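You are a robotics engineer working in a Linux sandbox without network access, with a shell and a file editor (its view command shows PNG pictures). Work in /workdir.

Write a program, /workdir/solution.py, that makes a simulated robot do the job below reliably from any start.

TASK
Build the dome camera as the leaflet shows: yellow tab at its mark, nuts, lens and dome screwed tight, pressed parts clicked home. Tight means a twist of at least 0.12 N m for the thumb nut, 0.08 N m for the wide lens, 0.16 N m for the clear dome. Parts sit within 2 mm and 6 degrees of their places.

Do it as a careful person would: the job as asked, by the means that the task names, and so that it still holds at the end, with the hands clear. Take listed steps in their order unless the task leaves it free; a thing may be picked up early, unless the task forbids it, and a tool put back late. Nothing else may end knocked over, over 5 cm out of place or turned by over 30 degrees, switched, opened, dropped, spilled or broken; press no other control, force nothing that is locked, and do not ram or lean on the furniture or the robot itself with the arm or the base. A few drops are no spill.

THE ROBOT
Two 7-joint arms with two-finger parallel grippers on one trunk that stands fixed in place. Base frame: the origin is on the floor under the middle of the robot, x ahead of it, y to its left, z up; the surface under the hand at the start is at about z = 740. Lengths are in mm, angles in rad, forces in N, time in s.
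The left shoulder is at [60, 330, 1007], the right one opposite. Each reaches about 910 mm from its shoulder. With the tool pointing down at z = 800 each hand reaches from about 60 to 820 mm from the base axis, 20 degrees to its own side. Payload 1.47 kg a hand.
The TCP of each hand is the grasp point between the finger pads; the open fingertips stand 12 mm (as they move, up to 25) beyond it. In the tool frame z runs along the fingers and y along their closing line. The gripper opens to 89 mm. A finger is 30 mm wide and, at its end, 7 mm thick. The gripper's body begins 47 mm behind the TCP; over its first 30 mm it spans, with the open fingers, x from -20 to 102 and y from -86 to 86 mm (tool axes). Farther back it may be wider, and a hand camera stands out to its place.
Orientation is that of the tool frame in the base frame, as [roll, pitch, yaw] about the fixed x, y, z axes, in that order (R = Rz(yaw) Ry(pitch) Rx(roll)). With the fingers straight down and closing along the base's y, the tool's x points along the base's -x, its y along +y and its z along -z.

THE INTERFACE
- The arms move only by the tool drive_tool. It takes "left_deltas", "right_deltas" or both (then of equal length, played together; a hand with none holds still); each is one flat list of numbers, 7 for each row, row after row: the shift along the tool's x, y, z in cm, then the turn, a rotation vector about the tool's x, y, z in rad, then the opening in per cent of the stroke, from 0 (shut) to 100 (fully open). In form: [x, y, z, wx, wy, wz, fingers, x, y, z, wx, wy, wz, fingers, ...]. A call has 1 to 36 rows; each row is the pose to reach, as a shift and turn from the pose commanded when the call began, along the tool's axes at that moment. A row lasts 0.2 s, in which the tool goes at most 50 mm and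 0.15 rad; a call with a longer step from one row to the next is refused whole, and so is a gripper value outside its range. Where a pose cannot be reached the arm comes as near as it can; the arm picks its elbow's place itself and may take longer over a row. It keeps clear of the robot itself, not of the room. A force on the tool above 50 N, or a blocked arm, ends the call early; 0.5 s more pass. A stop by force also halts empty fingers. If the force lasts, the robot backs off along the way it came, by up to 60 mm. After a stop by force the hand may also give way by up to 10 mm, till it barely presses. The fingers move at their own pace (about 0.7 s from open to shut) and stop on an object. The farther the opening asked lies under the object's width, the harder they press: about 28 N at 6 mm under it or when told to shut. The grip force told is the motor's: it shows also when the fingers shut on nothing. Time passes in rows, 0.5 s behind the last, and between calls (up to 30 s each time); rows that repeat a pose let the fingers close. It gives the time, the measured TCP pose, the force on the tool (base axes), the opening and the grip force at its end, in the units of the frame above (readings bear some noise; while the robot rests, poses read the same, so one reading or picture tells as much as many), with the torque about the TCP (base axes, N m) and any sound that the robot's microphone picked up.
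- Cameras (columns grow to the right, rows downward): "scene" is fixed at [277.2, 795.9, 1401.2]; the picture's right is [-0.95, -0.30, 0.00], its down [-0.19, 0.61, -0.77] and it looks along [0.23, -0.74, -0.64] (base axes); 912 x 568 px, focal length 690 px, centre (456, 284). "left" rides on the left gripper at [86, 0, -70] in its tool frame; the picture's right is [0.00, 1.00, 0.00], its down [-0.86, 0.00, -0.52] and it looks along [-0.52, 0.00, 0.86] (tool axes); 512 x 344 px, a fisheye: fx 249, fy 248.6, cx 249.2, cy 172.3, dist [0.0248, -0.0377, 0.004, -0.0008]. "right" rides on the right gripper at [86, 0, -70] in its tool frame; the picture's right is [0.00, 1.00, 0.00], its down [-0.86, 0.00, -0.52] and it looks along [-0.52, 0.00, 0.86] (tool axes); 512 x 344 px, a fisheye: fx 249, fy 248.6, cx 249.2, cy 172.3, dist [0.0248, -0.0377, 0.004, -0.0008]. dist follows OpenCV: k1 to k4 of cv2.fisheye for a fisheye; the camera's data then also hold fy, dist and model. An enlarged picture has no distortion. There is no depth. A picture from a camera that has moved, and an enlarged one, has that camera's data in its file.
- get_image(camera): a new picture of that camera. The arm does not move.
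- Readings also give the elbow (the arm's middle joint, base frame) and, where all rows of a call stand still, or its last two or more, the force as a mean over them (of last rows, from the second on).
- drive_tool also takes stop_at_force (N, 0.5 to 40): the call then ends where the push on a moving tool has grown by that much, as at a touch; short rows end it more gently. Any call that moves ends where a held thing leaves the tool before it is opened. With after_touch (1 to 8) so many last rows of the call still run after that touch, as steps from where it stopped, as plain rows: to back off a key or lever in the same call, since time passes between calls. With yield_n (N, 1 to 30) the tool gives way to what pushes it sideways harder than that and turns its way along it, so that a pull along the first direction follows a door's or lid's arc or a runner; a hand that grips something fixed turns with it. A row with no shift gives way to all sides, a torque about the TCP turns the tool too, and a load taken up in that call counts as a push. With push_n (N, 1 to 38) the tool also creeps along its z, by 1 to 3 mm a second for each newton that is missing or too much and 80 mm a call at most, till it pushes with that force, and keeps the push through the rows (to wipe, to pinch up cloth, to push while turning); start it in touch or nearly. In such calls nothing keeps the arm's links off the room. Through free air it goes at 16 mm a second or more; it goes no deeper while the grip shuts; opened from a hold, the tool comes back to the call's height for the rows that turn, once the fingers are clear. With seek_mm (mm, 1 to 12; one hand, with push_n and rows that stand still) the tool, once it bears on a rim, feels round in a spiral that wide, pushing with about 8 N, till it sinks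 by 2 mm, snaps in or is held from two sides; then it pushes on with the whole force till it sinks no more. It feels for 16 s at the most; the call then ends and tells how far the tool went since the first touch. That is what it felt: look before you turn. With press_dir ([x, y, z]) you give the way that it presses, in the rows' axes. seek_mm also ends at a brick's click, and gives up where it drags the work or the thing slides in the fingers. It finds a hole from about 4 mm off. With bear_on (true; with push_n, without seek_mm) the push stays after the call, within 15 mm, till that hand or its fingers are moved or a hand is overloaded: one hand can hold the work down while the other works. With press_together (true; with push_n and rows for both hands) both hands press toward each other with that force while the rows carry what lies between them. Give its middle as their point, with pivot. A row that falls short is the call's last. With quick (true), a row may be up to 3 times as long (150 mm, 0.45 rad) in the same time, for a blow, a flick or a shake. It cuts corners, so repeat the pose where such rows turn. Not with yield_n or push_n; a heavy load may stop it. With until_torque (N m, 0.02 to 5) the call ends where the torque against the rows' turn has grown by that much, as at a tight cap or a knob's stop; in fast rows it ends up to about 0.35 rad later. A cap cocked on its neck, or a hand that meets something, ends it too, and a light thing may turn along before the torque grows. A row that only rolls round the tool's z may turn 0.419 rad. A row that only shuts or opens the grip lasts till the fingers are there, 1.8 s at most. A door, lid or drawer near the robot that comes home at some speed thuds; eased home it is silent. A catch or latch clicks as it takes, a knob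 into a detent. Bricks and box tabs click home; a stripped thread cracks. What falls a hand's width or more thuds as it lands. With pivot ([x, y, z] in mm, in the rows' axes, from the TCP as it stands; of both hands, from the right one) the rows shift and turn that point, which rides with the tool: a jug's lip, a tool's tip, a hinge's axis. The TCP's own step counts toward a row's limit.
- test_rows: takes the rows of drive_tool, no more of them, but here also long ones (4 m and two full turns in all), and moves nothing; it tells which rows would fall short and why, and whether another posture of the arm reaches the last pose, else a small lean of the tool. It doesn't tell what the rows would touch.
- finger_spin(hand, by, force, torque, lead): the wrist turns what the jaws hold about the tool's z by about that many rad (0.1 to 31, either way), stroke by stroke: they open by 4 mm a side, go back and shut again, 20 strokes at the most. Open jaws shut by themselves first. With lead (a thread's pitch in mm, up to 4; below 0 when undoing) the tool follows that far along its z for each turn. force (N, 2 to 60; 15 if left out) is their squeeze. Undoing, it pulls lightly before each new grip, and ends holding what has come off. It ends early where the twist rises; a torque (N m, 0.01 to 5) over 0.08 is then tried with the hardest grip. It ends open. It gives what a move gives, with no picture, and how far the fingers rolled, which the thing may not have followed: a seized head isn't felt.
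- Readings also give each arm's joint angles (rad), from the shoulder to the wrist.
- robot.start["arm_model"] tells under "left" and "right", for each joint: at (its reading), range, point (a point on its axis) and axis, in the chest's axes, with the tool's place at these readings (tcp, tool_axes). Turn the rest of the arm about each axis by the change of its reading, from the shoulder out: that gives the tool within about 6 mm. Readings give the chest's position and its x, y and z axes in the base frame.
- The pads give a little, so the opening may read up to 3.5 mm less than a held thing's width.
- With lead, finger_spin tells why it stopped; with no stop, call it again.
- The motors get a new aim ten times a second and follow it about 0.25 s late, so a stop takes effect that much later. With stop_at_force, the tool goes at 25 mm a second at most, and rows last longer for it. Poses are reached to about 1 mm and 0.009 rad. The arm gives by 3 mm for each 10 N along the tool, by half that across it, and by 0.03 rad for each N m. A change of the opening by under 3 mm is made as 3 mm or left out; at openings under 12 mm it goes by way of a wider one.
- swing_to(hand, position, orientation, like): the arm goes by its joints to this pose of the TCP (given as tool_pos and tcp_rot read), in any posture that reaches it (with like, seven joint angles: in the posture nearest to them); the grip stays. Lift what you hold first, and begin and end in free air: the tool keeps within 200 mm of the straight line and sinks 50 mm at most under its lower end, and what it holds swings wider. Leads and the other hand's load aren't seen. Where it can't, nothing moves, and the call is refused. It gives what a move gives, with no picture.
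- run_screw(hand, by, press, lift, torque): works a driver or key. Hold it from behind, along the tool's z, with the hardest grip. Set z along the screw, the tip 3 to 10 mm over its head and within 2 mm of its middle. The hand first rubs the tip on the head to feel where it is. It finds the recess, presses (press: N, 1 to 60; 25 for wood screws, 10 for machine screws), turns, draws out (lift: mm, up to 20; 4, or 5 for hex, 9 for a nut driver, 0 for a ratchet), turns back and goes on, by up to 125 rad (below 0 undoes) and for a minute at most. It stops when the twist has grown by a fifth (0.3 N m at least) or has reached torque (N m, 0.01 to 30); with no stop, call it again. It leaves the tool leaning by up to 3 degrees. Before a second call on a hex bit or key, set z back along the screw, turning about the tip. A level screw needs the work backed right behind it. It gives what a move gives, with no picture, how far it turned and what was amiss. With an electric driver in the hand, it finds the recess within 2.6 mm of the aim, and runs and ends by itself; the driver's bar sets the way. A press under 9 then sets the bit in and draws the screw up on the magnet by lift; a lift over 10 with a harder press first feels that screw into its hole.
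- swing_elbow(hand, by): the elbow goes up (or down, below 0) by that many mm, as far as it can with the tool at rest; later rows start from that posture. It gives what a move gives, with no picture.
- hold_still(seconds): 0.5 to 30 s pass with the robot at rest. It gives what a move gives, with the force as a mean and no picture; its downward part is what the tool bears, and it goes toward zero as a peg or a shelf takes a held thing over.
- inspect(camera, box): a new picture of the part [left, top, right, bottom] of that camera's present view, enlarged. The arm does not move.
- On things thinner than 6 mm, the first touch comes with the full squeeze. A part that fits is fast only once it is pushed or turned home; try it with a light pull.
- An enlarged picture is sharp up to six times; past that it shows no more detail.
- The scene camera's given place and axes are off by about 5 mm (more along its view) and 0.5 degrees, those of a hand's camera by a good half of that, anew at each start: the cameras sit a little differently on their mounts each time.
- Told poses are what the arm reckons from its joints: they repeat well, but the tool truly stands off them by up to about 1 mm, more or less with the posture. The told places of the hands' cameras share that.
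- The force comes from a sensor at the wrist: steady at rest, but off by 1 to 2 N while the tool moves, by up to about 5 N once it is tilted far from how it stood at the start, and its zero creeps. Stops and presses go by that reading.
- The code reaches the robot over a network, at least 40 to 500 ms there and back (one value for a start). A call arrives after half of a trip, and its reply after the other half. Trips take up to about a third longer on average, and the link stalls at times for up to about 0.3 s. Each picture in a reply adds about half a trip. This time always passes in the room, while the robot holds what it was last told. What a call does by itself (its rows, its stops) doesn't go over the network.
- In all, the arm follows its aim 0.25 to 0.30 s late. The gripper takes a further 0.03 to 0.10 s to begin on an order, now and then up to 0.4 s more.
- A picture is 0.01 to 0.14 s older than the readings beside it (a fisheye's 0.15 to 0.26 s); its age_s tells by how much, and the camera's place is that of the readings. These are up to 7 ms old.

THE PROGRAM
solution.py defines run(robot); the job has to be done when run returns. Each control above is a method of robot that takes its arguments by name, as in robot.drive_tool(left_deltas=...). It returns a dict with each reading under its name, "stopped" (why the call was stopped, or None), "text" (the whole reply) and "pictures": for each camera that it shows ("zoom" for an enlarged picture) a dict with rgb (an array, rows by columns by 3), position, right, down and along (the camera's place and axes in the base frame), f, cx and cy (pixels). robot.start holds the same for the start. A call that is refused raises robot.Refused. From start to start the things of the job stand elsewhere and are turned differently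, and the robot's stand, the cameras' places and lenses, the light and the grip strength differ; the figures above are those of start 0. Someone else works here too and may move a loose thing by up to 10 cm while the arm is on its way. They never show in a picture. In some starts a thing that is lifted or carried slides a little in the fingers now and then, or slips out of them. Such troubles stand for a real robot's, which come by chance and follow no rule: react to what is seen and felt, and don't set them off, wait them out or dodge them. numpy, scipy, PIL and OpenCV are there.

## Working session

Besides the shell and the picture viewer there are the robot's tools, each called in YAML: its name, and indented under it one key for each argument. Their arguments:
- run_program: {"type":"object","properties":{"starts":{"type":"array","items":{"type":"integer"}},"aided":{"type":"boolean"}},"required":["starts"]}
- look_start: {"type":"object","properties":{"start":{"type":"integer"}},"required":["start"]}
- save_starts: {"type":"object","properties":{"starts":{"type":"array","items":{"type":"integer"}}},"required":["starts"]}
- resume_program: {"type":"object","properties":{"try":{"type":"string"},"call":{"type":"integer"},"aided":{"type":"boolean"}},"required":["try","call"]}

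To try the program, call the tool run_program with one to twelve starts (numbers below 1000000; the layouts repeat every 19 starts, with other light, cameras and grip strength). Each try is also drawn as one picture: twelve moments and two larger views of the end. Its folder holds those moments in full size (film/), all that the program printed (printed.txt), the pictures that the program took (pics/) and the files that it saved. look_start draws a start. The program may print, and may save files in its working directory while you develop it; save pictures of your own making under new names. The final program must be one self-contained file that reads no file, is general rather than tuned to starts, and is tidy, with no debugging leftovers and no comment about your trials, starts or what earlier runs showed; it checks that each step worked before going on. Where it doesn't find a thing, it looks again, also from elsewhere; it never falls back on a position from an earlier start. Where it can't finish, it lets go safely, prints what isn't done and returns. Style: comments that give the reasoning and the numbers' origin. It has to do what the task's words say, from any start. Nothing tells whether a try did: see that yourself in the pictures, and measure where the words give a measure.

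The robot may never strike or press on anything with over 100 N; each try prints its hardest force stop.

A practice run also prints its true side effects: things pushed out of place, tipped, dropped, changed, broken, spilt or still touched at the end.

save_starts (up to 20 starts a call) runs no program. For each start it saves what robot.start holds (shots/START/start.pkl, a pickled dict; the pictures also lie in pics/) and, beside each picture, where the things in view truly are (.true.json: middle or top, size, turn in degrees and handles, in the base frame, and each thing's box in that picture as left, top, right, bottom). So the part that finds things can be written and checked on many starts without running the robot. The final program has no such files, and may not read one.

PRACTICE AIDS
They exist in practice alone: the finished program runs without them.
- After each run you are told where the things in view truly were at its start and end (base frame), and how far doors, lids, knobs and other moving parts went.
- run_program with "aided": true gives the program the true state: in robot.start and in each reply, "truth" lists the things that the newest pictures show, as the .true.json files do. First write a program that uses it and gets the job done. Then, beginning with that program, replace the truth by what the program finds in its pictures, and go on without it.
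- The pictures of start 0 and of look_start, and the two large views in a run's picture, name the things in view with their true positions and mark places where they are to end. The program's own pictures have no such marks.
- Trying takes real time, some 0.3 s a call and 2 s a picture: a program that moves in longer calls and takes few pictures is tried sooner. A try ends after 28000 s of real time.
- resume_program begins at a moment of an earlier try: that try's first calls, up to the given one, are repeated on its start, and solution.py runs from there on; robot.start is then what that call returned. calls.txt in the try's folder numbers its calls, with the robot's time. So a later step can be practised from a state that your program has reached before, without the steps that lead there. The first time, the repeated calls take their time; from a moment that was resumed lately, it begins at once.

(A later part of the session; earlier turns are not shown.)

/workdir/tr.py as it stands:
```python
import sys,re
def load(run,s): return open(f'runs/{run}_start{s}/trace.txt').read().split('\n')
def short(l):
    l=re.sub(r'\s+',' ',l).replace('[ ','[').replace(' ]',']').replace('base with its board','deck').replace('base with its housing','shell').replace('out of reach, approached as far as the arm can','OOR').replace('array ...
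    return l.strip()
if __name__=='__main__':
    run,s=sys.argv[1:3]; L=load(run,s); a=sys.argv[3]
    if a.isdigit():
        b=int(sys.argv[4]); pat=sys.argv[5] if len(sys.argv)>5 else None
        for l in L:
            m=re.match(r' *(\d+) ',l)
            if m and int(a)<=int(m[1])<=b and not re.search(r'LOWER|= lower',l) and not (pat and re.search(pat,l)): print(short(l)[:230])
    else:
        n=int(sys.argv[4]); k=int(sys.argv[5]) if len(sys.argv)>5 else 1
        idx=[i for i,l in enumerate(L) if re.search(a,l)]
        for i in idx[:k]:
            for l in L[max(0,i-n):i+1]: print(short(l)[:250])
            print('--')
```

```bash
cd /workdir; cat src/f_bench.py
```

```text
# ----------------------------------------------------------------------------------------------
# How each part is held, where it goes and how it is fastened
# ----------------------------------------------------------------------------------------------
SPARE = 8.0  # the jaws open this much wider than a part
Grip = namedtuple("Grip", "width held toll")  # held: the part's pose in the tool frame


def grip_at(width, point, yaw=0.0, tilt=0.0, offset=0.0):
    """The grip that puts a point of the part between the fingertips, `offset` mm from their middle."""
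    axes = tool_axes(yaw, tilt)
    held = Pose(point - axes @ (offset, 0, tip_depth(width)), axes).inverse()
    return Grip(width, held, (offset / 8) ** 2 + 10 * abs(tilt))


def grips_of(width, tips, yaws=(0.0,)):
    """Grips with the fingertips so high over a part's foot: off their middle near a wall, leaning to reach far."""
    ways = [(0, 0), *[(way * tilt, way * offset) for way in (1, -1)
                      for tilt, offset in ((0, 8), (0, 12), (0.2, 8), (0.35, 8))]]
    return [grip_at(width, max(tips, 1.5 + 7.5 * abs(tilt)) * UP, yaw, tilt, offset)
            for yaw in yaws for tilt, offset in ways]


def grips_of_fallen(kind, lean):
    """Grips with upright fingers on a small part that leans or lies. From the first, its foot juts out behind."""
    radius, low, high = kind.sides[0]
    part = Pose(axes=turn((0, lean, 0)))
    ways = [(2 * radius, (low + high) / 2, yaw, offset) for offset in (-11, 0, 11) for yaw in (math.pi, 0)]
    ways += [(kind.height, kind.height / 2, yaw, offset) for offset in (-11, 0, 11) for yaw in ENDS if lean > 1.4]
    dip = min(5.0, radius * math.sin(lean) + (low + high) / 2 * math.cos(lean) - 1.5)
    grips = [grip_at(width, part.outer(z * UP) - dip * UP, yaw, 0, offset) for width, z, yaw, offset in ways]
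    return [grip._replace(held=grip.held * part) for grip in grips]


ENDS = (-math.pi / 2, math.pi / 2)
GRIPS = {
    SLEEVE: grips_of(13, 4.5), BOARD: grips_of(32, 14, TURNS), NUT: grips_of(15, 2.5),
    FLAT_CARD: grips_of(21.7, 1.5, ENDS) + grips_of(13.9, 1.5, (0, math.pi)), CARD: grips_of(21.7, 7.5, ENDS),
    CAPSULE: grips_of(14, 7), MICROPHONE: grips_of(11.8, 7), MODULE: grips_of(14, 11, ENDS), IR_RING: grips_of(25.6, 9.5),
    LENS: grips_of(30, 4.5), HOUSING: grips_of(54.3, 34.5), LINER: grips_of(53, 5), DOME: grips_of(59, 2),
    # The seal squashes, so one corner of the fingers takes it by the upper half of its wall.
    SEAL: [grip_at(2.4, np.array([0, y, 5.3]), 0, -math.pi / 4, -15.5) for y in (-17, 17)],
    # The base is wider than the jaws open: they take two of its studs, or later the board's column.
    BASE: [grip_at(apart(a, b) + 4.8, np.array([*np.add(a, b) / 2, 16.5]), heading(np.subtract(a, b)) + math.pi / 2)
           for a in STUDS for b in STUDS if a != b],
    DECK: [grip_at(32, 36 * UP, yaw) for yaw in TURNS],
}
# Taken at a slant of 55 degrees, the flat card can be tipped by 78 degrees, from where it falls on its edge.
TIPPING_GRIP = grip_at(21.7, np.array([0, -2.55, 1.3]), -math.pi / 2, math.radians(-55), -15.5)
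TIPPED = Pose((0, 6.95, 0), turn((math.radians(-78), 0, 0))) * Pose((0, -6.95, 0))
STOOD = Pose.upright((0, 10.2, 0), math.pi)

# A push fit: the fingertips, so far apart, press on the part so high over its foot. A silent one has no catch.
Push = namedtuple("Push", "gap z silent", defaults=(False,))
# How the other hand keeps the work from turning: its shut fingertips come from above, or else from the side, to a
# radius and a height, and bear on it with a lean and a force.
Hold = namedtuple("Hold", "radius z lean force sideways", defaults=(False,))
# A thread. The fingers turn it with their tips at height z and `offset` mm off its axis, by about `length` rad,
# till the twist reaches `snug`. They then tighten it to `tight`, a third or more over the task's figure, in steps
# of up to `pace` rad.
Thread = namedtuple("Thread", "width z offset length snug tight pace hold")
NUT_THREAD = Thread(15, 23.6, 9, 35, 0.06, 0.16, 0.35, Hold(29.5, 25.5, 0.52, 12))
# The lens would turn the infrared ring along, so that one is held, by the edge of its flange.
LENS_THREAD = Thread(30, 59, 0, 15, 0.05, 0.125, 0.3, Hold(22.4, 46.9, 0.79, 16, True))
DOME_THREAD = Thread(59, 44, 0, 16, 0.075, 0.23, 0.1, Hold(41, 37, 0.79, 18))
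# Heights are those of the part's foot over the base's: it ends at `seat`, stands at `entry` if it misses its
# way in, and sinks to `rest` under a light push.
Step = namedtuple("Step", "kind seat entry rest fastening", defaults=(None,))
STEPS = [
    *[Step(SLEEVE, (*stud, 4.6), STUD_TOP, 7) for stud in STUDS],
    Step(BOARD, (0, 0, 15), STUD_TOP, 15),
    *[Step(NUT, (*stud, 16.7), STUD_TOP, 22, NUT_THREAD) for stud in STUDS],
    Step(CARD, (0, -35.8, 16.7), 22, 17.3, Push(0, 14)),
    Step(CAPSULE, (*ORANGE_SOCKET, 17), 22, 17.5, Push(0, 12.8, True)),
    Step(MICROPHONE, (*WHITE_SOCKET, 17), 22, 17.5, Push(0, 13.5)),
    Step(MODULE, (0, 0, 41), 44.6, 41.7, Push(0, 20.2)),
    Step(IR_RING, (0, 0, 45), 62, 46, Push(28, 8)),
    Step(LENS, (0, 0, 53.5), 61, 56, LENS_THREAD),
    Step(SEAL, (0, 0, 53), 66, 60.5, Push(33, 9.5, True)),
    Step(HOUSING, (0, 0, 4), 10, 5, Push(58, 32)),
    Step(LINER, (0, 0, 41), 45, 42, Push(36, 23, True)),
    Step(DOME, (0, 0, 37), 46, 43, DOME_THREAD),
]


# ----------------------------------------------------------------------------------------------
# What stands where, and which grip has room
# ----------------------------------------------------------------------------------------------
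Plan = namedtuple("Plan", "cost hand grip thing start goal")


class Bench:
    def __init__(self):
        self.ground, self.trays, self.leaflet, self.table = None, [], [], None
        self.loose, self.work = [], None
        self.fitted, self.finished = [], []  # the steps whose parts are on the work, and are also fastened
        self.failures, self.drops = [], []  # where a hand has failed to grip, and has lost the part that is due

    @property
    def stage(self):
        kinds = [step.kind for step in self.fitted]
        return SHELL if HOUSING in kinds else DECK if BOARD in kinds else BASE

    def floor(self, point):
        in_tray = any(tray.distance(np.array([*point[:2], TRAY_FLOOR])) < -5 for tray in self.trays)
        return TRAY_FLOOR if in_tray else TABLE

    def wanted(self, kind):
        return kind.count - sum(step.kind is kind for step in self.fitted)

    def learn(self, views, due):
        """Takes all places from a set of pictures; gives the kinds that are wanted but not found."""
        self.ground = ground = Ground(views)
        self.trays, self.leaflet, self.table = ground.trays(), ground.leaflet(), ground.table()
        counts = {kind: self.wanted(kind) for kind in [*PARTS, self.stage]}
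        # The card lies flat until it is due.
        kinds = [kind for kind in [*PARTS, FLAT_CARD, self.stage] if counts[kind.part] and (kind is not CARD or due is CARD)]
        things = choose([thing for view in views for thing in Palette(view).things(kinds, self.floor)], counts)
        self.loose = [thing for thing in things if thing.kind is not self.stage]
        self.work = next((thing.pose for thing in things if thing.kind is self.stage), None)
        return [kind for kind in counts if sum(thing.kind.part is kind for thing in things) < counts[kind]]

    def strays(self):
        """Where something lies that the survey has not told for sure."""
        sure = [drum for thing in self.loose if thing.score > 0.5 for drum in thing.kind.drums(thing.pose)]
        slabs = [slab._replace(low=(-10, -1000, -1000), high=(1000,) * 3) for slab in self.leaflet]
        return self.ground.strays(self.table, [*sure, *slabs, Drum(self.work, self.stage.radius + 5, 0, 50)])

    def resting_places(self, place, reach):
        """The places near a given one on which a part may have come to rest: a row for each level that is there."""
        spots = np.pad(disc(reach, 1.5) + place[:2], ((0, 0), (0, 1)))
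        others = [thing.pose.at for thing in self.loose if thing.score > 0.5]
        others += [self.work.outer(step.seat) for step in self.fitted if any(step.seat[:2])]
        spots = np.array([spot for spot in spots if all(apart(spot, other) > 8 for other in others)])
        levels = {self.floor(spot) for spot in spots[::7]}
        if len(spots) and apart(place, self.work.at) < reach + self.stage.radius:
            levels.add(self.work.at[2] + self.stage.zones[0][2])
        return [spots + z * UP for z in levels]

    def forget(self, thing):
        self.loose = [other for other in self.loose if other is not thing]

    @contextlib.contextmanager
    def leaving_out(self, thing):
        loose = self.loose
        self.forget(thing)
        yield
        self.loose = loose

    def work_shape(self):
        """The work's outline, with the small parts on it as things that hide some of it."""
        bulk = [(x + step.seat[0], y + step.seat[1], radius - 0.1, step.seat[2], step.seat[2] + top)
                for step in self.fitted if step.kind not in (BOARD, HOUSING) for radius, top, x, y in step.kind.body]
        # Once the nuts are down, they show best how the board is turned.
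        nuts = [rim._replace(z=rim.z + step.seat[2], at=step.seat[:2]) for rim in NUT.shape.edges[:2]
                for step in self.finished if step.kind is NUT and self.stage is DECK]
        return Shape([*self.stage.shape.edges, *nuts], [*self.stage.shape.bulk, *bulk])

    def solids(self, without=None):
        """All that stands on the table, but for the leaflet and one thing."""
        solids = [wall for tray in self.trays for wall in tray_walls(tray)]
        solids += [drum for thing in self.loose if thing is not without for drum in thing.kind.drums(thing.pose)]
        if self.work and not (without and without.kind is self.stage):
            solids += BASE.drums(self.work)
            solids += [drum for step in self.fitted for drum in step.kind.drums(self.work * Pose(step.seat))]
        return solids

    def top_along(self, start, end, radius):
        """The height of the tallest thing within a radius of a straight way."""
        way = np.linspace(start, end, 40)
        tops = [max(map(self.floor, way))]
        for solid in self.solids():
            way[:, 2] = top = solid.pose.at[2] + np.ravel(solid.high)[-1]
            if solid.distance(way).min() < radius:
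                tops.append(top)
        return max(tops)

    def off_leaflet(self, tool):
        """The pose, drawn back from the leaflet as far as the hand needs to turn round (its body is 135 mm long)."""
        for slab in self.leaflet:
            lack = 145 - slab.distance(tool.at + 47 * UP)
            if lack > 0:
                tool = tool.shifted(-lack / math.cos(LEAFLET_LEAN) * level(slab.pose.yaw))
        return tool

    def crowding(self, tools, gap, solids):
        """For each pose, how much the fingers lack of 6 mm of room, and the hand's body of 16 mm."""
        fingers, body = hand_points(gap)
        points = np.array([tool.outer(np.r_[fingers, body]) for tool in tools])
        wanted = np.r_[np.full(len(fingers), 6.0), np.full(len(body), 16.0)]
        near = [solid for solid in solids if solid.distance(tools[0].at) < 220]
        return sum((np.maximum(wanted - solid.distance(points), 0).max(1) ** 2 for solid in [*near, *self.leaflet]),
                   np.zeros(len(tools)))

    def costs(self, hand, grip, poses, solids):
        """What speaks against holding a part at each of some poses, those that have failed before included."""
        tools = [pose * grip.held.inverse() for pose in poses]
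        failed = [sum(side == hand.side and apart(tool.at, old.at) < 20 and abs(wrap(yaw_of(tool) - yaw_of(old))) < 0.5
                      for side, old in self.failures) for tool in tools]
        return self.crowding(tools, grip.width + SPARE, solids) + [hand.effort(t) for t in tools] + 25 * np.array(failed)

    def plan(self, thing, goals, hands, grips):
        """The best hand and grip to take a thing to one of some poses."""
        # A round thing counts as turned any way, as long as the jaws close about level.
        lean = thing.pose.lean
        turns = [0] if thing.kind.marks or (thing.kind.sides and lean > 0.01) else TURNS
        starts = [thing.pose * Pose.upright((0, 0, 0), yaw) for yaw in turns if abs(math.sin(lean) * math.sin(yaw)) < 0.2]
        solids, plans = self.solids(thing), []
        for hand in hands:
            for grip in grips:
                first, second = (self.costs(hand, grip, poses, solids) for poses in (starts, goals))
                wrists = [[hand.wrist_at(pose * grip.held.inverse()) for pose in poses] for poses in (starts, goals)]
                # Of ways that are equally good, that with the least turning is the quickest.
                cost = first[:, None] + second + 0.3 * np.abs(np.subtract.outer(*wrists)) + grip.toll
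                i, j = np.unravel_index(cost.argmin(), cost.shape)
                plans.append(Plan(cost[i, j], hand, grip, thing, starts[i], goals[j]))
        return min(plans, key=lambda plan: plan.cost)

    def unease(self, spots, thing, hands):
        """What speaks against places for a thing: too little room, the leaflet, or a bad reach for either hand."""
        points = spots * (1, 1, 0) + (TRAY_FLOOR + 1) * UP
        room = np.min([solid.distance(points) for solid in self.solids(thing)]
                      + [[cv2.pointPolygonTest(self.table, (x, y), True) for x, y, _ in spots]], 0) - thing.kind.radius
        reaches = np.array([np.linalg.norm((spots - hand.shoulder)[:, :2], axis=1) for hand in hands])
        # A hand that leans in to hold the work cannot fold its arm any closer than 500 mm.
        nearest = 500 if thing.kind is self.stage else 0
        lacks = [(30 - room) / 3, *(reaches - 630) / 5, *(nearest - reaches) / 5,
                 *[(120 - slab.distance(points)) / 5 for slab in self.leaflet]]
        return (np.maximum(lacks, 0) ** 2).sum(0)

    def free_spots(self, thing, hands, within=math.inf):
        """Places for a thing that both hands reach, the best and then the nearest first."""
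        spots = plane((350, 640), (-400, 401), TABLE, 10.0).reshape(-1, 3)
        ways = np.linalg.norm(spots - thing.pose.at, axis=1)
        order = np.argsort(self.unease(spots, thing, hands) + 0.01 * ways)
        return [np.array([*spot[:2], self.floor(spot)]) for spot in spots[order[ways[order] < within][:300]]]
```

```bash
cd /workdir; sed -n 1,330p src/g_job.py
```

```text
# ----------------------------------------------------------------------------------------------
# Looking, taking and putting down
# ----------------------------------------------------------------------------------------------
Load = namedtuple("Load", "kind width held origin")
# From 960 mm a picture covers 300 mm ahead by 320 mm across. The second round looks between the first one's places.
SURVEY_ROUNDS = ([(336, 120), (486, 120), (650, 120), (650, 420), (486, 420), (336, 420)],
                 [(400, 20), (570, 20), (570, 270), (570, 520), (400, 520), (400, 270)])


class Worker:
    def __init__(self, robot):
        self.link = Link(robot)
        self.hands = [Hand(self.link, side) for side in ("left", "right")]
        self.bench = Bench()

    def other(self, hand):
        return self.hands[hand is self.hands[0]]

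    def safe_height(self, hand, start, end):
        """The TCP's height at which a hand and its load pass 12 mm over what stands between two poses."""
        def over(points, radius):
            return self.bench.top_along(start.at, end.at, radius) + 12 - min((points @ p.axes[2]).min() for p in (start, end))

        fingers, body = hand_points(min(hand.gap, hand.opening))
        if hand.load:
            # A load is carried low, so that it does not fall far if it slips.
            lowest = np.r_[fingers, hand.load.held.outer(circle(0, 0, 0, hand.load.kind.radius))]
            return max(over(lowest, np.linalg.norm(lowest[:, :2], axis=1).max() + 20), over(body, 200))
        # An empty hand also clears the tallest loose part, wherever someone may have put it.
        return max(over(fingers, 80), over(body, 200), TRAY_FLOOR + DOME.height + 33)

    def move_over(self, hand, tool):
        """Takes a hand over all things and round the leaflet, till it hangs over a pose."""
        hand.straighten()
        for _ in range(2):
            start, stops = hand.pose, [tool]
            if abs(hand.wrist_at(tool) - hand.wrist_at(start)) > 0.3:
                stops[:0] = [self.bench.off_leaflet(p) for p in (start, tool) if self.bench.off_leaflet(p) is not p]
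            for stop in stops:
                stop = stop.at_height(max(stop.at[2], self.safe_height(hand, stop, stop)))
                arrived = hand.travel(stop, self.safe_height(hand, hand.pose, stop), 24 if hand.load else 45)
            hand.straighten()
            if arrived:
                return
        self.bench.failures.append((hand.side, tool))
        raise Trouble(f"the {hand.side} hand does not reach its place")

    def park(self, hand):
        spot = np.array([380.0, 380.0 * hand.outward, 980.0])
        if np.linalg.norm(hand.pose.at - spot) > 30:
            yaw = yaw_of(hand.pose) + hand.azimuth(spot) - hand.azimuth(hand.pose.at)
            self.move_over(hand, Pose(spot, tool_axes(yaw - hand.outward * 0.4 * hand.wrist)))

    def approach(self, hand, tool):
        self.park(self.other(hand))
        self.move_over(hand, tool)

    def survey(self, due):
        """Looks over the whole table; a second time, from other places, if something is missing."""
        bench, views = self.bench, []
        for places in SURVEY_ROUNDS:
            for hand in self.hands:
                self.park(self.other(hand))
                for x, y in places:
                    hand.opening = STROKE
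                    hand.straighten()
                    hand.travel(hand.hanging(x, hand.outward * y, 960), 960)
                    views.append(hand.view((121, 0, 377, 220)))
                    if hand.mount is MOUNT:
                        hand.calibrate()
                        views[-1].camera = views[-1].tool * hand.mount
            if not bench.learn(views, due):
                break
        if not bench.work:
            raise Trouble(f"the {bench.stage.name} is not to be seen")
        if bench.stage.marks:
            bench.work = self.find_part(self.visit_work(), Thing(bench.stage, bench.work, 1), bench.work)

    def visit_work(self):
        """Brings the nearer hand over the work."""
        hand = min(self.hands, key=lambda h: apart(h.shoulder, self.bench.work.at))
        hand.opening = STROKE
        self.approach(hand, hand.hanging(*self.bench.work.at[:2], 0))
        return hand

    def find_work(self, hand, stud=(0, 0, 0)):
        """Measures where the work stands now. It is light, so each step shifts it or swings it round a stud."""
        bench, shape = self.bench, self.bench.work_shape()
        pose = bench.work.at_height(bench.floor(bench.work.at))
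        view = hand.look(pose.at + 15 * UP, 68)
        if hand.load:
            view = view.behind(hand.load.kind.drums(view.tool * hand.load.held, 1.0))
        if bench.stage.marks:
            guesses = [pose.swung(pose.outer(stud), angle) for angle in np.linspace(-0.4, 0.4, 11)]
        else:
            # The housing stands up to 3 mm high till it has clicked.
            guesses = [pose.shifted(z * UP) for z in range(4)]
        pose = best_of(view, shape, [slide_onto(view, shape, guess, 3.5 if any(stud) else 10) for guess in guesses])
        if bench.stage.marks and not any(stud):
            pose = turn_onto(view, shape, pose, 0.06)
        fit = settle([(view, shape)], pose, (5, 5, 0.3, 1e-3, 1e-3, 0.05 if bench.stage.marks else 1e-3))
        if fit.support < 0.4:
            raise Trouble(f"the {bench.stage.name} is not where it was")
        bench.work = Pose.upright(fit.pose.at, fit.pose.yaw)
        return bench.work

    def find_part(self, hand, thing, pose):
        """Measures a part from close by. From afar glare may have belied its turn, so it is tried all ways round."""
        bench, kind = self.bench, thing.kind
        shape = bench.work_shape() if kind is bench.stage else kind.shape
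        near = [solid for solid in bench.solids(thing) if solid.distance(pose.at) < kind.radius + 40]
        view = hand.look(pose.at + kind.height / 2 * UP, kind.radius + 14).behind(near)

        def fit_from(guess):
            guess = slide_onto(view, shape, guess, 7)
            guess = turn_onto(view, shape, guess, 0.3) if kind.marks else guess
            return settle([(view, shape)], guess, (5, 5, 0.4, 1e-3, 1e-3, 0.1 if kind.marks else 1e-3))

        pose = pose.at_height(bench.floor(pose.at))
        fit = fit_from(pose)
        # The card on its edge is alike from both sides.
        if kind.marks and kind is not CARD:
            palette = Palette(view)
            guesses = [palette.turned(kind, fit.pose), *(pose.swung(pose.at, angle) for angle in TURNS[6::6])]
            fits = [fit, *map(fit_from, guesses)]
            # Two of the three studs fit at a wrong turn too, so the colours count as well as the outline.
            merits = 0.5 * palette.merits(kind, [f.pose for f in fits]) + [f.support + 0.05 * (f is fit) for f in fits]
            fit = fits[merits.argmax()]
        if fit.support < 0.4:
            raise Trouble(f"the {kind.name} is not where it was")
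        return Pose.upright(fit.pose.at, fit.pose.yaw)

    def find_load(self, hand):
        """Measures how the held part sits between the fingers."""
        load, kind = hand.load, hand.load.kind
        if not hand.holds(load.width):
            raise Trouble(f"the {kind.name} is no longer in the hand")
        view = hand.look((hand.pose * load.held).at + kind.height / 2 * UP, kind.radius + 10)
        prior = view.tool * load.held
        slack = (1, 1, 0.4, 0.02, 0.02, 0.04 if kind is BOARD else 1e-3)
        fit = settle([(view, kind.shape)], slide_onto(view, kind.shape, prior, 2.5), slack, prior=prior)
        if fit.support < 0.35 or apart(fit.pose.at, prior.at) > 2:
            raise Trouble(f"the {kind.name} has slid in the fingers")
        held = Pose(view.tool.inner(fit.pose.at), load.held.axes @ turn(wrap(fit.pose.yaw - prior.yaw) * UP))
        hand.load = load._replace(held=held)

    def close_on(self, hand, tool, width):
        """Goes down round a part of this width and shuts the jaws on it."""
        hand.go(tool.at_height(hand.pose.at[2]))
        if hand.lower(tool, 5) < 1.5:
            hand.settle_at(tool, 0.7)
            hand.set_gap(0)
            if hand.holds(width):
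                return
        self.bench.failures.append((hand.side, tool))
        raise Trouble("the fingers do not get round the part")

    def grasp(self, plan, pose):
        hand, grip = plan.hand, plan.grip
        self.close_on(hand, pose * grip.held.inverse(), grip.width)
        # The jaws centre the part between them; along their pads it stays where it was seen.
        seen = hand.pose.inner(pose.at)
        hand.load = Load(plan.thing.kind, grip.width, Pose((seen[0], grip.held.at[1], seen[2]), grip.held.axes), pose)
        self.bench.forget(plan.thing)

    def pick(self, plan):
        hand, grip, thing = plan.hand, plan.grip, plan.thing
        tool, hand.opening = plan.start * grip.held.inverse(), grip.width + SPARE
        # The leaning fingers would hide half of the seal, so the hand looks at it before it leans.
        self.approach(hand, Pose(plan.start.at, tool_axes(yaw_of(tool))) if thing.kind is SEAL else tool)
        pose = self.find_work(hand) if thing.kind is self.bench.stage else self.find_part(hand, thing, plan.start)
        if abs(wrap(pose.yaw - plan.start.yaw)) > 0.45 and thing.kind is not self.bench.stage:
            self.bench.forget(thing)
            self.bench.loose.append(thing._replace(pose=pose))
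            raise ChangeOfPlan(f"the {thing.kind.name} is turned another way than it seemed")
        if thing.kind is SEAL:
            self.move_over(hand, pose * grip.held.inverse())
        self.grasp(plan, pose)

    def let_go(self, hand, width):
        hand.set_gap(width + SPARE)
        hand.load = None
        hand.go(hand.pose.at_height(max(hand.pose.at[2], self.safe_height(hand, hand.pose, hand.pose))), 12)

    def put_down(self, hand, pose):
        tool = pose * hand.load.held.inverse()
        self.move_over(hand, tool)
        hand.lower(tool.shifted(4 * UP), 4)
        hand.lower(tool.shifted(-3 * UP), 1.2, 5)
        self.let_go(hand, hand.load.width)

    def relay(self, plan):
        """Moves a loose part to another place on the table."""
        self.pick(plan)
        self.put_down(plan.hand, plan.goal)
        self.bench.loose.append(plan.thing._replace(pose=plan.goal))
        return self.bench.loose[-1]

    def withdraw(self):
        """Puts back what a hand carries, lets go of all else, and parks both hands: a leaning one first."""
        hands = sorted(self.hands, key=lambda hand: -hand.pose.lean)
        for hand in hands:
            if hand.load and hand.holds(hand.load.width):
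                with contextlib.suppress(Trouble):
                    self.put_down(hand, hand.load.origin)
            if hand.load:
                # The hand goes on for about 20 mm after a part has left it.
                place, origin = (hand.pose * hand.load.held).at, hand.load.origin.at
                self.bench.drops.append(place - min(20.0, apart(place, origin)) * level(heading(place - origin)))
            hand.load = None
            if hand.pose.at[2] < 900:
                hand.set_gap(hand.gap + SPARE if hand.gap > 1.2 else 0)
                hand.go(hand.pose * Pose((0, 0, -80 if hand.pose.lean > 0.3 else -45)), 12)
        for hand in hands:
            with contextlib.suppress(Trouble):
                self.park(hand)

    def examine(self, part, place, reach):
        """Looks at a place from four sides; gives the part if it is within `reach` of there, however it lies."""
        bench, hand = self.bench, min(self.hands, key=lambda h: apart(h.shoulder, place))
        place, out, spots = np.array([*place[:2], TRAY_FLOOR]), hand.azimuth(place), bench.resting_places(place, reach)
        over = place - max(0.0, apart(hand.shoulder, place) - 680) * level(out) + 80 * UP
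        hand.opening, views = STROKE, []
        for wrist in (-2.3, -0.8, 0.8, 2.3) if spots else ():
            with contextlib.suppress(Trouble):
                self.approach(hand, bench.off_leaflet(Pose(over, tool_axes(out + math.pi + wrist))))
                views.append(hand.look(place + part.height / 2 * UP, part.radius + reach + 10))
        thing = hunt(views, part, spots) if len(views) > 1 else None
        return thing if thing and thing.score > 0.5 else None

    def stand_up(self, thing):
        """Takes a part that lies, leans or stands on the work to a free spot; gives that spot."""
        bench, kind, lean = self.bench, thing.kind, thing.pose.lean
        spots = bench.free_spots(thing, self.hands)
        if kind.sides:
            # The hand tips it by up to 60 degrees, from where it falls on its foot. A hemmed-in part is only moved.
            grips, solids = grips_of_fallen(kind, lean), bench.solids()
            costs = [bench.costs(hand, grips[0], [thing.pose], solids)[0] for hand in self.hands]
            hand = self.hands[np.argmin(costs)]
            if min(costs) < 25:
                goals = [kind.resting(spot, hand.azimuth(spot), max(0.0, lean - 1.05)) for spot in spots[::10]]
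                plan = bench.plan(thing, goals, [hand], grips[:1])
            else:
                plan = bench.plan(thing, [kind.resting(spots[0], yaw, lean) for yaw in TURNS], self.hands, grips)
        else:
            # A large part is held as ever, with the hand leaning as it does.
            plan = bench.plan(thing, [Pose.upright(spots[0], yaw) for yaw in TURNS], self.hands, GRIPS[kind])
        plan.hand.opening = plan.grip.width + SPARE
        self.approach(plan.hand, plan.start * plan.grip.held.inverse())
        self.grasp(plan, plan.start)
        self.put_down(plan.hand, plan.goal)
        bench.drops.append(kind.middle(plan.goal))
        return bench.drops[-1]

    def recover(self, step):
        """Makes sure of a step's loose parts after a mishap: from afar, a fallen one is mistaken or missed."""
        bench, part = self.bench, step.kind
        seen = sorted((thing for thing in bench.loose if thing.kind.part is part), key=lambda thing: -thing.score)
        strays = sorted(bench.strays(), key=lambda place: apart(place, [bench.work.at, *bench.drops][-1]))
        places = [*[(thing.pose.at, 12) for thing in seen], *[(place, 32) for place in bench.drops[::-1][:2]],
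                  *[(place, 12 + 0.5 * part.radius) for place in strays[:4]]]
        found = 0
        for index, (place, reach) in enumerate(places):
            if found == bench.wanted(part):
                break
            if index < len(seen):
                bench.forget(seen[index])
            for _ in range(3):
                thing = self.examine(part, place, reach)
                # One that has fallen into its place is left there.
                if not thing or (thing.pose.lean < 0.2 and apart(thing.pose.at, bench.work.outer(step.seat)) < 3):
                    break
                if thing.pose.lean < 0.01 and thing.pose.at[2] == bench.floor(thing.pose.at):
                    bench.loose.append(thing)
                    found += 1
                    break
                place, reach = self.stand_up(thing), 15


# ----------------------------------------------------------------------------------------------
# The steps of the leaflet
# ----------------------------------------------------------------------------------------------
PECKS = [np.zeros(3), *circle(0, 0, 0, 0.7, 6), *circle(0, 0, 0, 1.4, 8)]
SWING = 1.1  # rad to either side: any farther, and a finger that turns a nut meets the board's column
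# From which side of the work a hand screws, in rad outward from straight ahead; the other hand holds from opposite.
# Where that one leans far, it has to lean across its own arm, or its wrist would lock.
SIDE, FAR_SIDE = 1.35, 2.1


def wrench(thread, axis, offset):
    """The pose in which a hand turns a part: its camera outward, its fingers `offset` mm out from the axis."""
    return axis * grip_at(thread.width, thread.z * UP, math.pi, 0, -offset).held.inverse()


class Builder(Worker):
    def best_plan(self, things, goals, hands):
        """A part is built in with the fingers upright, if it has such a grip."""
        kind = things[0].kind
        grips = [grip for grip in GRIPS[kind] if grip.held.lean < 0.1] or GRIPS[kind]
        return min((self.bench.plan(thing, goals, hands, grips) for thing in things), key=lambda plan: plan.cost)

    def loose(self, kind):
        things = [thing for thing in self.bench.loose if thing.kind.part is kind]
        if not things:
            raise Trouble(f"no {kind.name} is to be seen")
        return things

    def bring_near(self, kind, goals):
        """Plans a part's way to the work. One that is far off or hemmed in is first moved to a free spot."""
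        things = [self.stand_card(thing) if thing.kind is FLAT_CARD else thing for thing in self.loose(kind)]
        direct = self.best_plan(things, goals, self.hands)
        spot = self.bench.free_spots(direct.thing, self.hands)[0]
        with self.bench.leaving_out(direct.thing):
            moved = [Thing(kind, Pose.upright(spot, yaw), 1) for yaw in (TURNS[::4] if kind.marks else [0])]
            onward = self.best_plan(moved, goals, self.hands)
        ends = [onward.thing.pose] if kind.marks else [Pose.upright(spot, yaw) for yaw in TURNS]
        relay = min((self.bench.plan(thing, ends, self.hands, GRIPS[kind]) for thing in things), key=lambda p: p.cost)
        if relay.cost + onward.cost > direct.cost - 15:
            return direct
        return self.best_plan([self.relay(relay)], goals, self.hands)

    def stand_card(self, thing):
        """Lays the card with its lower edge away from a shoulder, where there is room, and tips it onto that edge."""
        bench, solids = self.bench, self.bench.solids(thing)
        options = [(hand, Pose.upright(spot, hand.azimuth(spot) - math.pi / 2))
                   for spot in bench.free_spots(thing, self.hands)[::10] for hand in self.hands]
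        hand, pose = min(options, key=lambda o: bench.costs(o[0], TIPPING_GRIP, [o[1], o[1] * TIPPED], solids).sum())
        thing = self.relay(bench.plan(thing, [pose], self.hands, GRIPS[FLAT_CARD]))
        self.pick(Plan(0, hand, TIPPING_GRIP, thing, thing.pose, None))
        flat = hand.load.origin
```

```bash
cd /workdir; sed -n 331,660p src/g_job.py
```

```text
        self.put_down(hand, flat * TIPPED)
        bench.loose.append(Thing(CARD, flat * STOOD, 1))
        return bench.loose[-1]

    def work_spot(self, within):
        """The best place on the bare table for the work, and how much better it is than the present one."""
        bench = self.bench
        thing = Thing(bench.stage, bench.work, 1)
        spots = [spot for spot in bench.free_spots(thing, self.hands, within) if spot[2] == TABLE]
        spots = np.array([bench.work.at, *spots[:1]])
        unease = bench.unease(spots, thing, self.hands)
        return spots[unease.argmin()], unease[0] - unease.min()

    def place_base(self):
        """Moves the base to where both hands reach it with room to spare, unless it stands there already."""
        bench = self.bench
        spot, gain = self.work_spot(math.inf)
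        if gain > 15:
            goals = [Pose.upright(spot, yaw) for yaw in TURNS]
            plan = bench.plan(Thing(BASE, bench.work, 1), goals, self.hands, GRIPS[BASE])
            self.pick(plan)
            bench.work = None
            self.put_down(plan.hand, plan.goal)
            bench.work = plan.goal

    def screw_side(self, hand, side=SIDE):
        return hand.azimuth(self.bench.work.at) + side * hand.outward

    def present(self, hand, step):
        """Turns the work on the table, by the board's column, till a nut's stud is on this hand's side."""
        bench = self.bench
        yaw = self.screw_side(hand) - heading(step.seat)
        if step.kind is NUT and abs(wrap(bench.work.yaw - yaw)) > 0.3:
            goal = Pose.upright(self.work_spot(25)[0], yaw)
            self.pick(bench.plan(Thing(DECK, bench.work, 1), [goal], [hand], GRIPS[DECK]))
            held, width, hand.load = hand.load.held, hand.load.width, None
            hand.travel((goal * held.inverse()).at_height(hand.pose.at[2]), hand.pose.at[2], 10)
            bench.work = hand.pose * held
            self.let_go(hand, width)
            self.find_work(hand)

    def screw_axis(self, hand, step, side=SIDE):
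        """A frame on a thread's axis; its x points to the side from which the hand works."""
        work = self.bench.work
        axis = work.outer((*step.seat[:2], 0))
        return Pose.upright(axis, heading(axis - work.at) if step.kind is NUT else self.screw_side(hand, side))

    def put_on(self, step):
        """Fetches a step's part and sets it into its place; gives the hand that did it."""
        bench, kind, screwed = self.bench, step.kind, isinstance(step.fastening, Thread)
        rest = np.array([*step.seat[:2], step.rest])
        goals = [bench.work * Pose.upright(rest + 30 * screwed * UP, yaw) for yaw in ([0] if kind.marks else TURNS)]
        plan = self.bring_near(kind, goals)
        hand = plan.hand
        if screwed:
            self.present(hand, step)
            goal = self.screw_axis(hand, step) * Pose.upright(step.rest * UP, math.pi + 0.45)
            plan = self.best_plan([plan.thing], [goal], [hand])
        place = bench.work.inverse() * plan.goal
        self.pick(plan)
        if not any(self.insert(hand, step, self.take_aim(hand, place)) for _ in range(2)):
            bench.failures.append((hand.side, hand.pose))
            raise Trouble(f"the {kind.name} does not go in")
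        if not hand.holds(hand.load.width):
            raise Trouble(f"the {kind.name} has left the hand")
        bench.fitted.append(step)
        width, axis, hand.load = hand.load.width, (hand.pose * hand.load.held).at, None
        if screwed:
            self.stroke(hand, axis, 0.9, step.fastening.snug)
        self.let_go(hand, width)
        return hand

    def take_aim(self, hand, place):
        """Measures the work and the held part from one pose, so that the camera's errors cancel."""
        tool = self.bench.work * place * hand.load.held.inverse()
        aside = tool.shifted((33 + 0.3 * hand.load.kind.radius) * level(yaw_of(tool)))
        self.approach(hand, aside.at_height(self.safe_height(hand, aside, tool)))
        self.find_load(hand)
        return self.find_work(hand) * place * hand.load.held.inverse()

    def insert(self, hand, step, tool):
        """Lowers the held part to its rest, pecking round the aim if it meets the rim; tells if it went in."""
        hover = tool.shifted((step.entry + 2 - step.rest) * UP)
        hand.go(tool.at_height(hand.pose.at[2]), 24)
        if hand.lower(hover, 5) > 1.5:
            return False
        deep = 3 + min(2.5, 0.55 * (step.entry - step.rest))
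        for peck in PECKS:
            hand.settle_at(hover.shifted(peck))
            if hand.lower(tool.shifted(peck - 3 * UP), 1.2, deep) < deep:
                return True
            hand.go(hand.pose.at_height(hover.at[2]), 5)
        return False

    def find_fitted(self, hand, step, least=0.3):
        """Gives the pose of a step's part in the frame of its seat. One that is not there has to be fetched anew."""
        bench, kind = self.bench, step.kind
        # The fingers move on past the part, out of the camera's sight of it.
        yaw = yaw_of(hand.pose)
        self.approach(hand, Pose(bench.work.outer(step.seat) + 35 * level(yaw), tool_axes(yaw)))
        seat = self.find_work(hand) * Pose(step.seat)
        blinds = [drum for other in bench.fitted if other is not step
                  for drum in other.kind.drums(bench.work * Pose(other.seat), -0.5)]
        view = hand.look(seat.at + kind.height / 2 * UP, kind.radius + 12).behind(blinds)
        heights = np.arange(-1, step.rest - step.seat[2] + 3, 0.4)
        pose = best_of(view, kind.shape, [seat.shifted(z * UP) for z in heights])
        if kind is MODULE:
            pose = turn_onto(view, kind.shape, pose, 0.6)
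        fit = settle([(view, kind.shape)], pose, (0.5, 0.5, 1, 0.01, 0.01, 0.1 if kind.marks else 1e-3))
        if fit.support < least or apart(fit.pose.at, seat.at) > 2:
            bench.fitted.remove(step)
            raise Trouble(f"the {kind.name} is not in its place")
        return seat.inverse() * fit.pose

    def easiest(self, hand, grips, poses):
        """Of the ways to hold a part that is on the work, the tool's pose with the most room and the least turning."""
        bench, options = self.bench, []
        for grip in grips:
            tools = [pose * grip.held.inverse() for pose in poses]
            costs = bench.costs(hand, grip, poses, bench.solids()) + grip.toll
            options += zip(costs + [abs(hand.wrist_at(tool) - hand.wrist) for tool in tools], tools)
        return min(options, key=lambda option: option[0])[1]

    def true_up(self, hand, step, seen):
        """Turns the night module on its column till its tab is at the mark: nothing there guides it."""
        width = GRIPS[MODULE][0].width
        for _ in range(3):
            # A little over a third of the task's 6 degrees.
            if abs(seen.yaw) < 0.04:
                return
            part = self.bench.work * Pose(step.seat) * Pose.upright(seen.at, seen.yaw)
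            tool, hand.opening = self.easiest(hand, GRIPS[MODULE], [part]), width + SPARE
            self.approach(hand, tool)
            self.close_on(hand, tool, width)
            hand.go(hand.pose.swung(part.at, -seen.yaw))
            self.let_go(hand, width)
            seen = self.find_fitted(hand, step)
        if abs(seen.yaw) > 0.08:
            raise Trouble("the yellow tab is not at its mark")

    def press_home(self, hand, step):
        push = step.fastening
        poses = [self.bench.work * Pose.upright(step.seat, yaw) for yaw in TURNS]
        home, hand.opening = self.easiest(hand, [grip_at(push.gap, push.z * UP)], poses), push.gap
        hover = home.shifted((step.rest - step.seat[2] + 4) * UP)
        self.approach(hand, home)
        if hand.lower(hover, 5) > 1.5:
            raise Trouble(f"the {step.kind.name} stands too high to be pressed")
        hand.settle_at(hover, 0.6)
        done = hand.press(home, push.silent)
        # Under the push, fingers that stand apart may have closed in on the part.
        self.let_go(hand, push.gap)
        if not done:
            raise Trouble(f"the {step.kind.name} does not go home")

    def stroke(self, hand, axis, angle, snug):
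        """Shuts the jaws and turns them clockwise with a light push; tells if the twist rose to `snug`."""
        start, hand.opening = hand.pose, 0
        sweep = [start.swung(axis, -a) for a in np.linspace(0, angle, math.ceil(angle / 0.38) + 1)]
        push = hand.push(5)
        stopped = hand.drive([start, *(p.shifted(push) for p in sweep), sweep[-1].shifted(0.2 * push)],
                             quick=True, until_torque=snug)
        return bool(stopped)

    def wind_back(self, hand, thread, axis, offset, angle):
        """Opens the jaws and turns them to an angle, counted anticlockwise from the middle of their swing."""
        tool = wrench(thread, axis, offset)
        now, hand.opening = wrap(yaw_of(hand.pose) - yaw_of(tool)), thread.width + SPARE - 2
        back = [tool.swung(axis.at, a) for a in np.linspace(now, angle, 2 + int(abs(angle - now) / 0.38))]
        hand.drive([hand.pose, *back[1:], back[-1], back[-1]], quick=True)

    def run_down(self, hand, step):
        """Turns a nut, lens or dome stroke by stroke till it is snug.

        A stroke also stops now and then where the part only binds, so it takes two stops in a row near the
        thread's end, and four before that.
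        """
        thread, stops, share = step.fastening, 0, 0.0
        while share < 1.3 and stops < (2 if share > 0.85 else 4):
            axis = self.screw_axis(hand, step)
            self.wind_back(hand, thread, axis, thread.offset, SWING)
            yaw = yaw_of(hand.pose)
            stopped = self.stroke(hand, axis.at, 2 * SWING, thread.snug)
            share += abs(wrap(yaw - yaw_of(hand.pose))) / thread.length
            if not hand.holds(thread.width):
                raise Trouble(f"the {step.kind.name} is no longer between the fingers")
            if stopped and step.kind is NUT:
                self.find_work(hand, step.seat)
            stops = stops + 1 if stopped else 0

    def hold_down(self, hand, side, hold):
        """Leans a hand's shut fingertips on the work, from opposite `side`."""
        out = -level(side)
        # The camera goes to the side that takes the last joint toward the middle of its range.
        way_round = 1 if wrap(side - hand.azimuth(self.bench.work.at)) > 0 else -1
        axes = turn((heading(out) - way_round * math.pi / 2) * UP) @ turn((-way_round * hold.lean, 0, 0)) @ DOWN
        tool = Pose(self.bench.work.at + hold.radius * out + hold.z * UP - tip_depth(0) * axes[:, 2], axes)
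        back = 1.6 * out if hold.sideways else UP
        hand.opening = 0
        # It takes its posture while still well away from the other arm.
        self.move_over(hand, Pose(hand.pose.at, axes))
        self.move_over(hand, tool * Pose((0, 0, -80)))
        hand.go(tool.shifted(5 * back) * Pose((0, 0, -8)), 20)
        hand.go(tool.shifted(5 * back), 5, stop_at_force=6)
        touched = 0.5 < hand.lower(tool.shifted(-5 * back), 1.2, 8 * back @ back, back) < 8 * back @ back
        if touched:
            height, way = hand.pose.at[2], unit(-UP - 0.15 * out) @ axes
            hand.drive([hand.pose] * 6, push_n=hold.force, bear_on=True, press_dir=way.tolist())
        if not touched or hand.pose.at[2] < height - 5:
            raise Trouble("the holding hand finds no hold")

    def twist_on(self, hand, axis, thread, zero, most):
        """Turns shut jaws by up to 0.7 rad, till the twist is that of a tight part; gives the most that it was.

        The pads ride over a seated nut's ten corners, and the twist peaks for only 0.2 rad at each. So the steps
        get shorter as the most twist so far comes near the goal.
        """
        left, peak = 0.7, 0.0
        while left > 0.04 and peak < thread.tight:
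            angle = min(left, max(min(0.06, thread.pace / 3), thread.pace * (1 - max(most, peak) / thread.tight)))
            if hand.drive([hand.pose.swung(axis, -share * angle) for share in (0.33, 0.67, 1, 1, 1)]):
                raise Trouble("the hands are in each other's way")
            left, peak = left - angle, max(peak, hand.twist(axis) - zero)
        return peak

    def tighten(self, hand, step):
        """Twists a part on, by the wrist's torque reading, while the other hand holds; tells if it got tight.

        The reading is good to 0.02 N m, so the goal has to be passed by far, reached in two grips or neared in four.
        """
        thread, helper, axis = step.fastening, self.other(hand), self.screw_axis(hand, step, FAR_SIDE)
        peaks, tight = [], False
        while not tight and len(peaks) < 12 + thread.length:
            # To keep clear of the other hand, this one stands 9 mm back and swings only 0.35 rad to either side.
            self.wind_back(hand, thread, axis, 9, 0.35)
            zero = hand.twist(axis.at)
            hand.set_gap(0)
            if not peaks:
                self.hold_down(helper, axis.yaw, thread.hold)
            peaks.append(self.twist_on(hand, axis.at, thread, zero, max(peaks[-3:], default=0.0)))
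            shares = np.array(peaks) / thread.tight
            tight = shares.max() >= 1.5 or (shares >= 1).sum() >= 2 or (shares >= 0.85).sum() >= 4
        hand.set_gap(thread.width + SPARE)
        helper.go(helper.pose * Pose((0, 0, -80)), 12)
        return tight

    def screw_home(self, hand, step):
        thread = step.fastening
        self.present(hand, step)
        hand.opening = thread.width + SPARE
        tool = wrench(thread, self.screw_axis(hand, step), thread.offset)
        self.approach(hand, tool)
        self.close_on(hand, tool, thread.width)
        self.run_down(hand, step)
        tight = self.tighten(hand, step)
        self.let_go(hand, thread.width)
        if not tight:
            raise Trouble(f"the {step.kind.name} does not get tight")

    def get_on(self, step):
        """Sees to it that a step's part is in its place; gives the hand that is there and the part's pose."""
        bench = self.bench
        # A part that is nowhere on the table may have fallen into its place, but that takes better proof.
        missing = sum(thing.kind.part is step.kind for thing in bench.loose) < bench.wanted(step.kind)
        least = 0.3 if step in bench.fitted else 0.5
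        if missing and step not in bench.fitted:
            bench.fitted.append(step)
        if step in bench.fitted:
            hand = self.visit_work()
            try:
                return hand, self.find_fitted(hand, step, least)
            except Trouble:
                if step in bench.fitted:
                    raise
        hand = self.put_on(step)
        return hand, self.find_fitted(hand, step)

    def do(self, step, clicks):
        """Does one step. `clicks` is how many had been heard before it: a part may click as it is set in."""
        if self.bench.stage is BASE:
            self.place_base()
        hand, seen = self.get_on(step)
        if isinstance(step.fastening, Push):
            if self.link.clicks == clicks:
                if step.kind is MODULE:
                    self.true_up(hand, step, seen)
                self.press_home(hand, step)
                self.find_fitted(hand, step)
        else:
            if step.fastening:
                self.screw_home(hand, step)
                seen = self.find_fitted(hand, step)
            # One picture tells a height to about 1.5 mm only; a part that has not gone down stands 5 mm or more high.
            if seen.at[2] > 3.5:
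                raise Trouble(f"the {step.kind.name} stands {seen.at[2]:.0f} mm too high")
        self.bench.finished.append(step)

    def build(self):
        """Does the steps in order. After any trouble it lets go, looks over the table and tries again."""
        lost = True
        for step in STEPS:
            clicks, self.bench.drops = self.link.clicks, []
            for attempt in range(8):
                try:
                    if lost:
                        self.survey(step.kind)
                    if lost and attempt and step not in self.bench.fitted:
                        self.recover(step)
                    lost = False
                    self.do(step, clicks)
                    break
                except Trouble as trouble:
                    print(f"{step.kind.name}: {trouble}")
                    lost = not isinstance(trouble, ChangeOfPlan)
                    self.withdraw()
            else:
                return STEPS[STEPS.index(step):]
        return []


def run(robot):
    builder = Builder(robot)
    undone = builder.build()
    builder.withdraw()
    print("Not done: " + ", ".join(step.kind.name for step in undone) if undone else "The dome camera is built.")
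```

```bash
cd /workdir; python3 tr.py 044 24 279 288 | cut -c1-260; echo; python3 tr.py 044 30 176 184 | cut -c1-260; echo; python3 tr.py 044 25 307 313 | cut -c1-260
```

```text
280 663.1 . R 15 [560.5 -403.8 827.7] y-0.99 l0.01 w-2.21 s0.09 g88.7/0 [0.3 0.1 0.3]
281 663.1 HUNT drying capsule [275, 277, 279, 281] levels [748] at [560.62 -401.64 755.24] axis [0.99 -0.17 0.04] lean 88 sup 0.66 true-fit [-26.62 70.64 -0.24] tilt 90 cpu 3
281 663.1 = examine drying capsule[554. -401. 755.]
281 663.1 STAND_UP drying capsule[554. -401. 755.]
282 672.6 . R 21 [549.6 -399.9 826.9] y2.98 l0.01 w0.00 s-0.02 g21.6/0 [-0.1 -0.1 0.4]
282 672.6 GRASP Plan(1.9 right drying capsule[554. -401. 755.] y-0.17 held[4.6 0. 20.61] lean1.53 -> ([343.73, -231.68, 754.99]), 0.26)) [554.22 -400.55 754.99] y-9.6
282 672.6 CLOSE_ON right [549.68 -399.78 775.6] y-9.6 14
283 673.7 . R 2 [549.5 -400. 826.9] y2.98 l0.00 w0.01 s-0.01 g21.6/0 [0. 0. 0.8]
284 676.8 . R 12 [549.7 -400.1 775.3] y2.97 l0.00 w0.01 s-0.02 g21.6/0 [-0.2 -0.1 0.5] stop_=4
285 677.9 . R 1 [549.7 -400.1 775.4] y2.97 l0.00 w0.01 s-0.02 g0.0/23 [-0.1 -0.1 0.5]
285 677.9 TROUBLE close_on the fingers do not get round the part
285 677.9 TROUBLE rec the fingers do not get round the part
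285 677.9 WITHDRAW
286 678.8 . R 1 [549.7 -400.1 775.4] y2.97 l0.00 w0.01 s-0.02 g0.0/22 [-0.1 0. 0.6]
287 680.5 . R 5 [549. -399.6 820.5] y2.97 l0.00 w0.02 s-0.02 g0.0/22 [-0.1 0.1 0.3]
288 683.2 . R 10 [380.1 -381.2 980.3] y2.96 l0.00 w0.05 s0.03 g0.0/22 [-0.1 -0.1 0.7]
288 683.2 RESULT drying capsule 0
288 683.2 RECOVER infrared ring@[0 0 45]
288 683.2 EXAMINE infrared ring [605.84 230.41 739.84] 12

176 425.1 HUNT thumb nut [169, 171, 174, 176] levels [740] at [349.31 174.93 747.74] axis [-0.81 -0.59 0.02] lean 89 sup 0.63 true-fit [-1.31 0.07 -0.74] tilt 90 cpu 4
176 425.1 = examine thumb nut[354. 178. 748.]
176 425.1 STAND_UP thumb nut[354. 178. 748.]
177 436.0 . L 23 [343.2 169.5 827.] y2.05 l0.01 w-0.52 s0.06 g22.9/0 [-0.6 -0.4 -0.2]
178 439.8 . L 15 [338.9 167.5 827.1] y0.62 l0.00 w-1.89 s0.10 g22.9/0 [-0.4 -0.1 -0.1]
178 439.8 GRASP Plan(73.4 left thumb nut[354. 178. 748.] y-2.52 held[-18.3 0. 20.55] lean1.55 -> ([354.98, 142.87, 747.6]), -2.62)) [353.97 178.3 747.6] y-144.1
178 439.8 CLOSE_ON left [339.14 167.58 768.15] y-144.1 15.000
179 441.0 . L 2 [338.9 167.5 827.1] y0.62 l0.00 w-1.89 s0.10 g22.9/0 [-0.3 -0.2 -0.2]
180 444.0 . L 13 [339.7 168. 782.5] y0.62 l0.00 w-1.94 s0.05 g22.9/0 [-0.7 0.6 1.2] stop_=4 STOP row 11: force
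181 445.3 . L 4 [339.8 167.6 782.5] y0.62 l0.00 w-1.94 s0.05 g22.9/0 [-0.6 -0.5 0.6] stop_=6 STOP row 2: force
181 445.3 TROUBLE close_on the fingers do not get round the part
181 445.3 TROUBLE rec the fingers do not get round the part
181 445.3 WITHDRAW
182 446.5 . L 1 [339.7 167.7 782.5] y0.62 l0.00 w-1.94 s0.05 g30.7/0 [-0.3 -0.3 -0.4]
183 448.3 . L 5 [339.3 167.9 827.6] y0.62 l0.00 w-1.89 s0.10 g30.7/0 [-0.5 -0.2 -0.2]
184 452.2 . L 15 [379.4 379.4 981.2] y2.06 l0.01 w-1.04 s0.19 g30.7/0 [-0.4 -0.3 -0.3]
184 452.2 RESULT thumb nut 2
184 452.2 RECOVER infrared ring@[0 0 45]
184 452.2 EXAMINE infrared ring [585.54 175.24 739.99] 12

307 759.2 HUNT spacer sleeve [298, 300, 305, 307] levels [740, 744] at [526.62 -77.39 746.5] axis [-0.7 -0.72 0.] lean 90 sup 0.68 true-fit [-0.62 0.39 3.5] tilt 90 cpu 16
307 759.2 = examine spacer sleeve[530. -74. 746.]
307 759.2 STAND_UP spacer sleeve[530. -74. 746.]
308 782.1 . R 23 [526.4 -75.9 827.5] y3.06 l0.00 w0.51 s-0.07 g18.4/0 [0. 0.6 0.7]
309 784.8 . R 9 [526.2 -76.8 826.4] y2.37 l0.00 w1.16 s-0.11 g18.4/0 [0.1 0.1 0.8]
309 784.8 GRASP Plan(112.6 right spacer sleeve[530. -74. 746.] y-2.34 held[0. -5.25 20.27] lean1.57 -> ([563.71, 3.71, 746.5]), -2.36)) [530.28 -73.63 746.5] y-134.2
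309 784.8 CLOSE_ON right [526.62 -77.39 766.77] y-44.2 10.500
310 786.2 . R 2 [526.7 -78.1 826.6] y2.37 l0.00 w1.15 s-0.11 g18.4/0 [0.3 0.3 0.9]
311 789.8 . R 13 [526.8 -77.7 769.1] y2.37 l0.00 w1.13 s-0.13 g18.4/0 [0.2 0.3 1.4] stop_=4 STOP row 13: force
312 791.1 . R 2 [526.8 -77.7 769.] y2.37 l0.00 w1.13 s-0.14 g18.4/0 [-1.2 -0.5 4.6] stop_=6
312 791.1 TROUBLE close_on the fingers do not get round the part
312 791.1 TROUBLE rec the fingers do not get round the part
312 791.1 WITHDRAW
313 792.9 . R 1 [526.7 -77.6 769.] y2.37 l0.00 w1.13 s-0.13 g26.5/0 [0.1 0.4 0.8]
```

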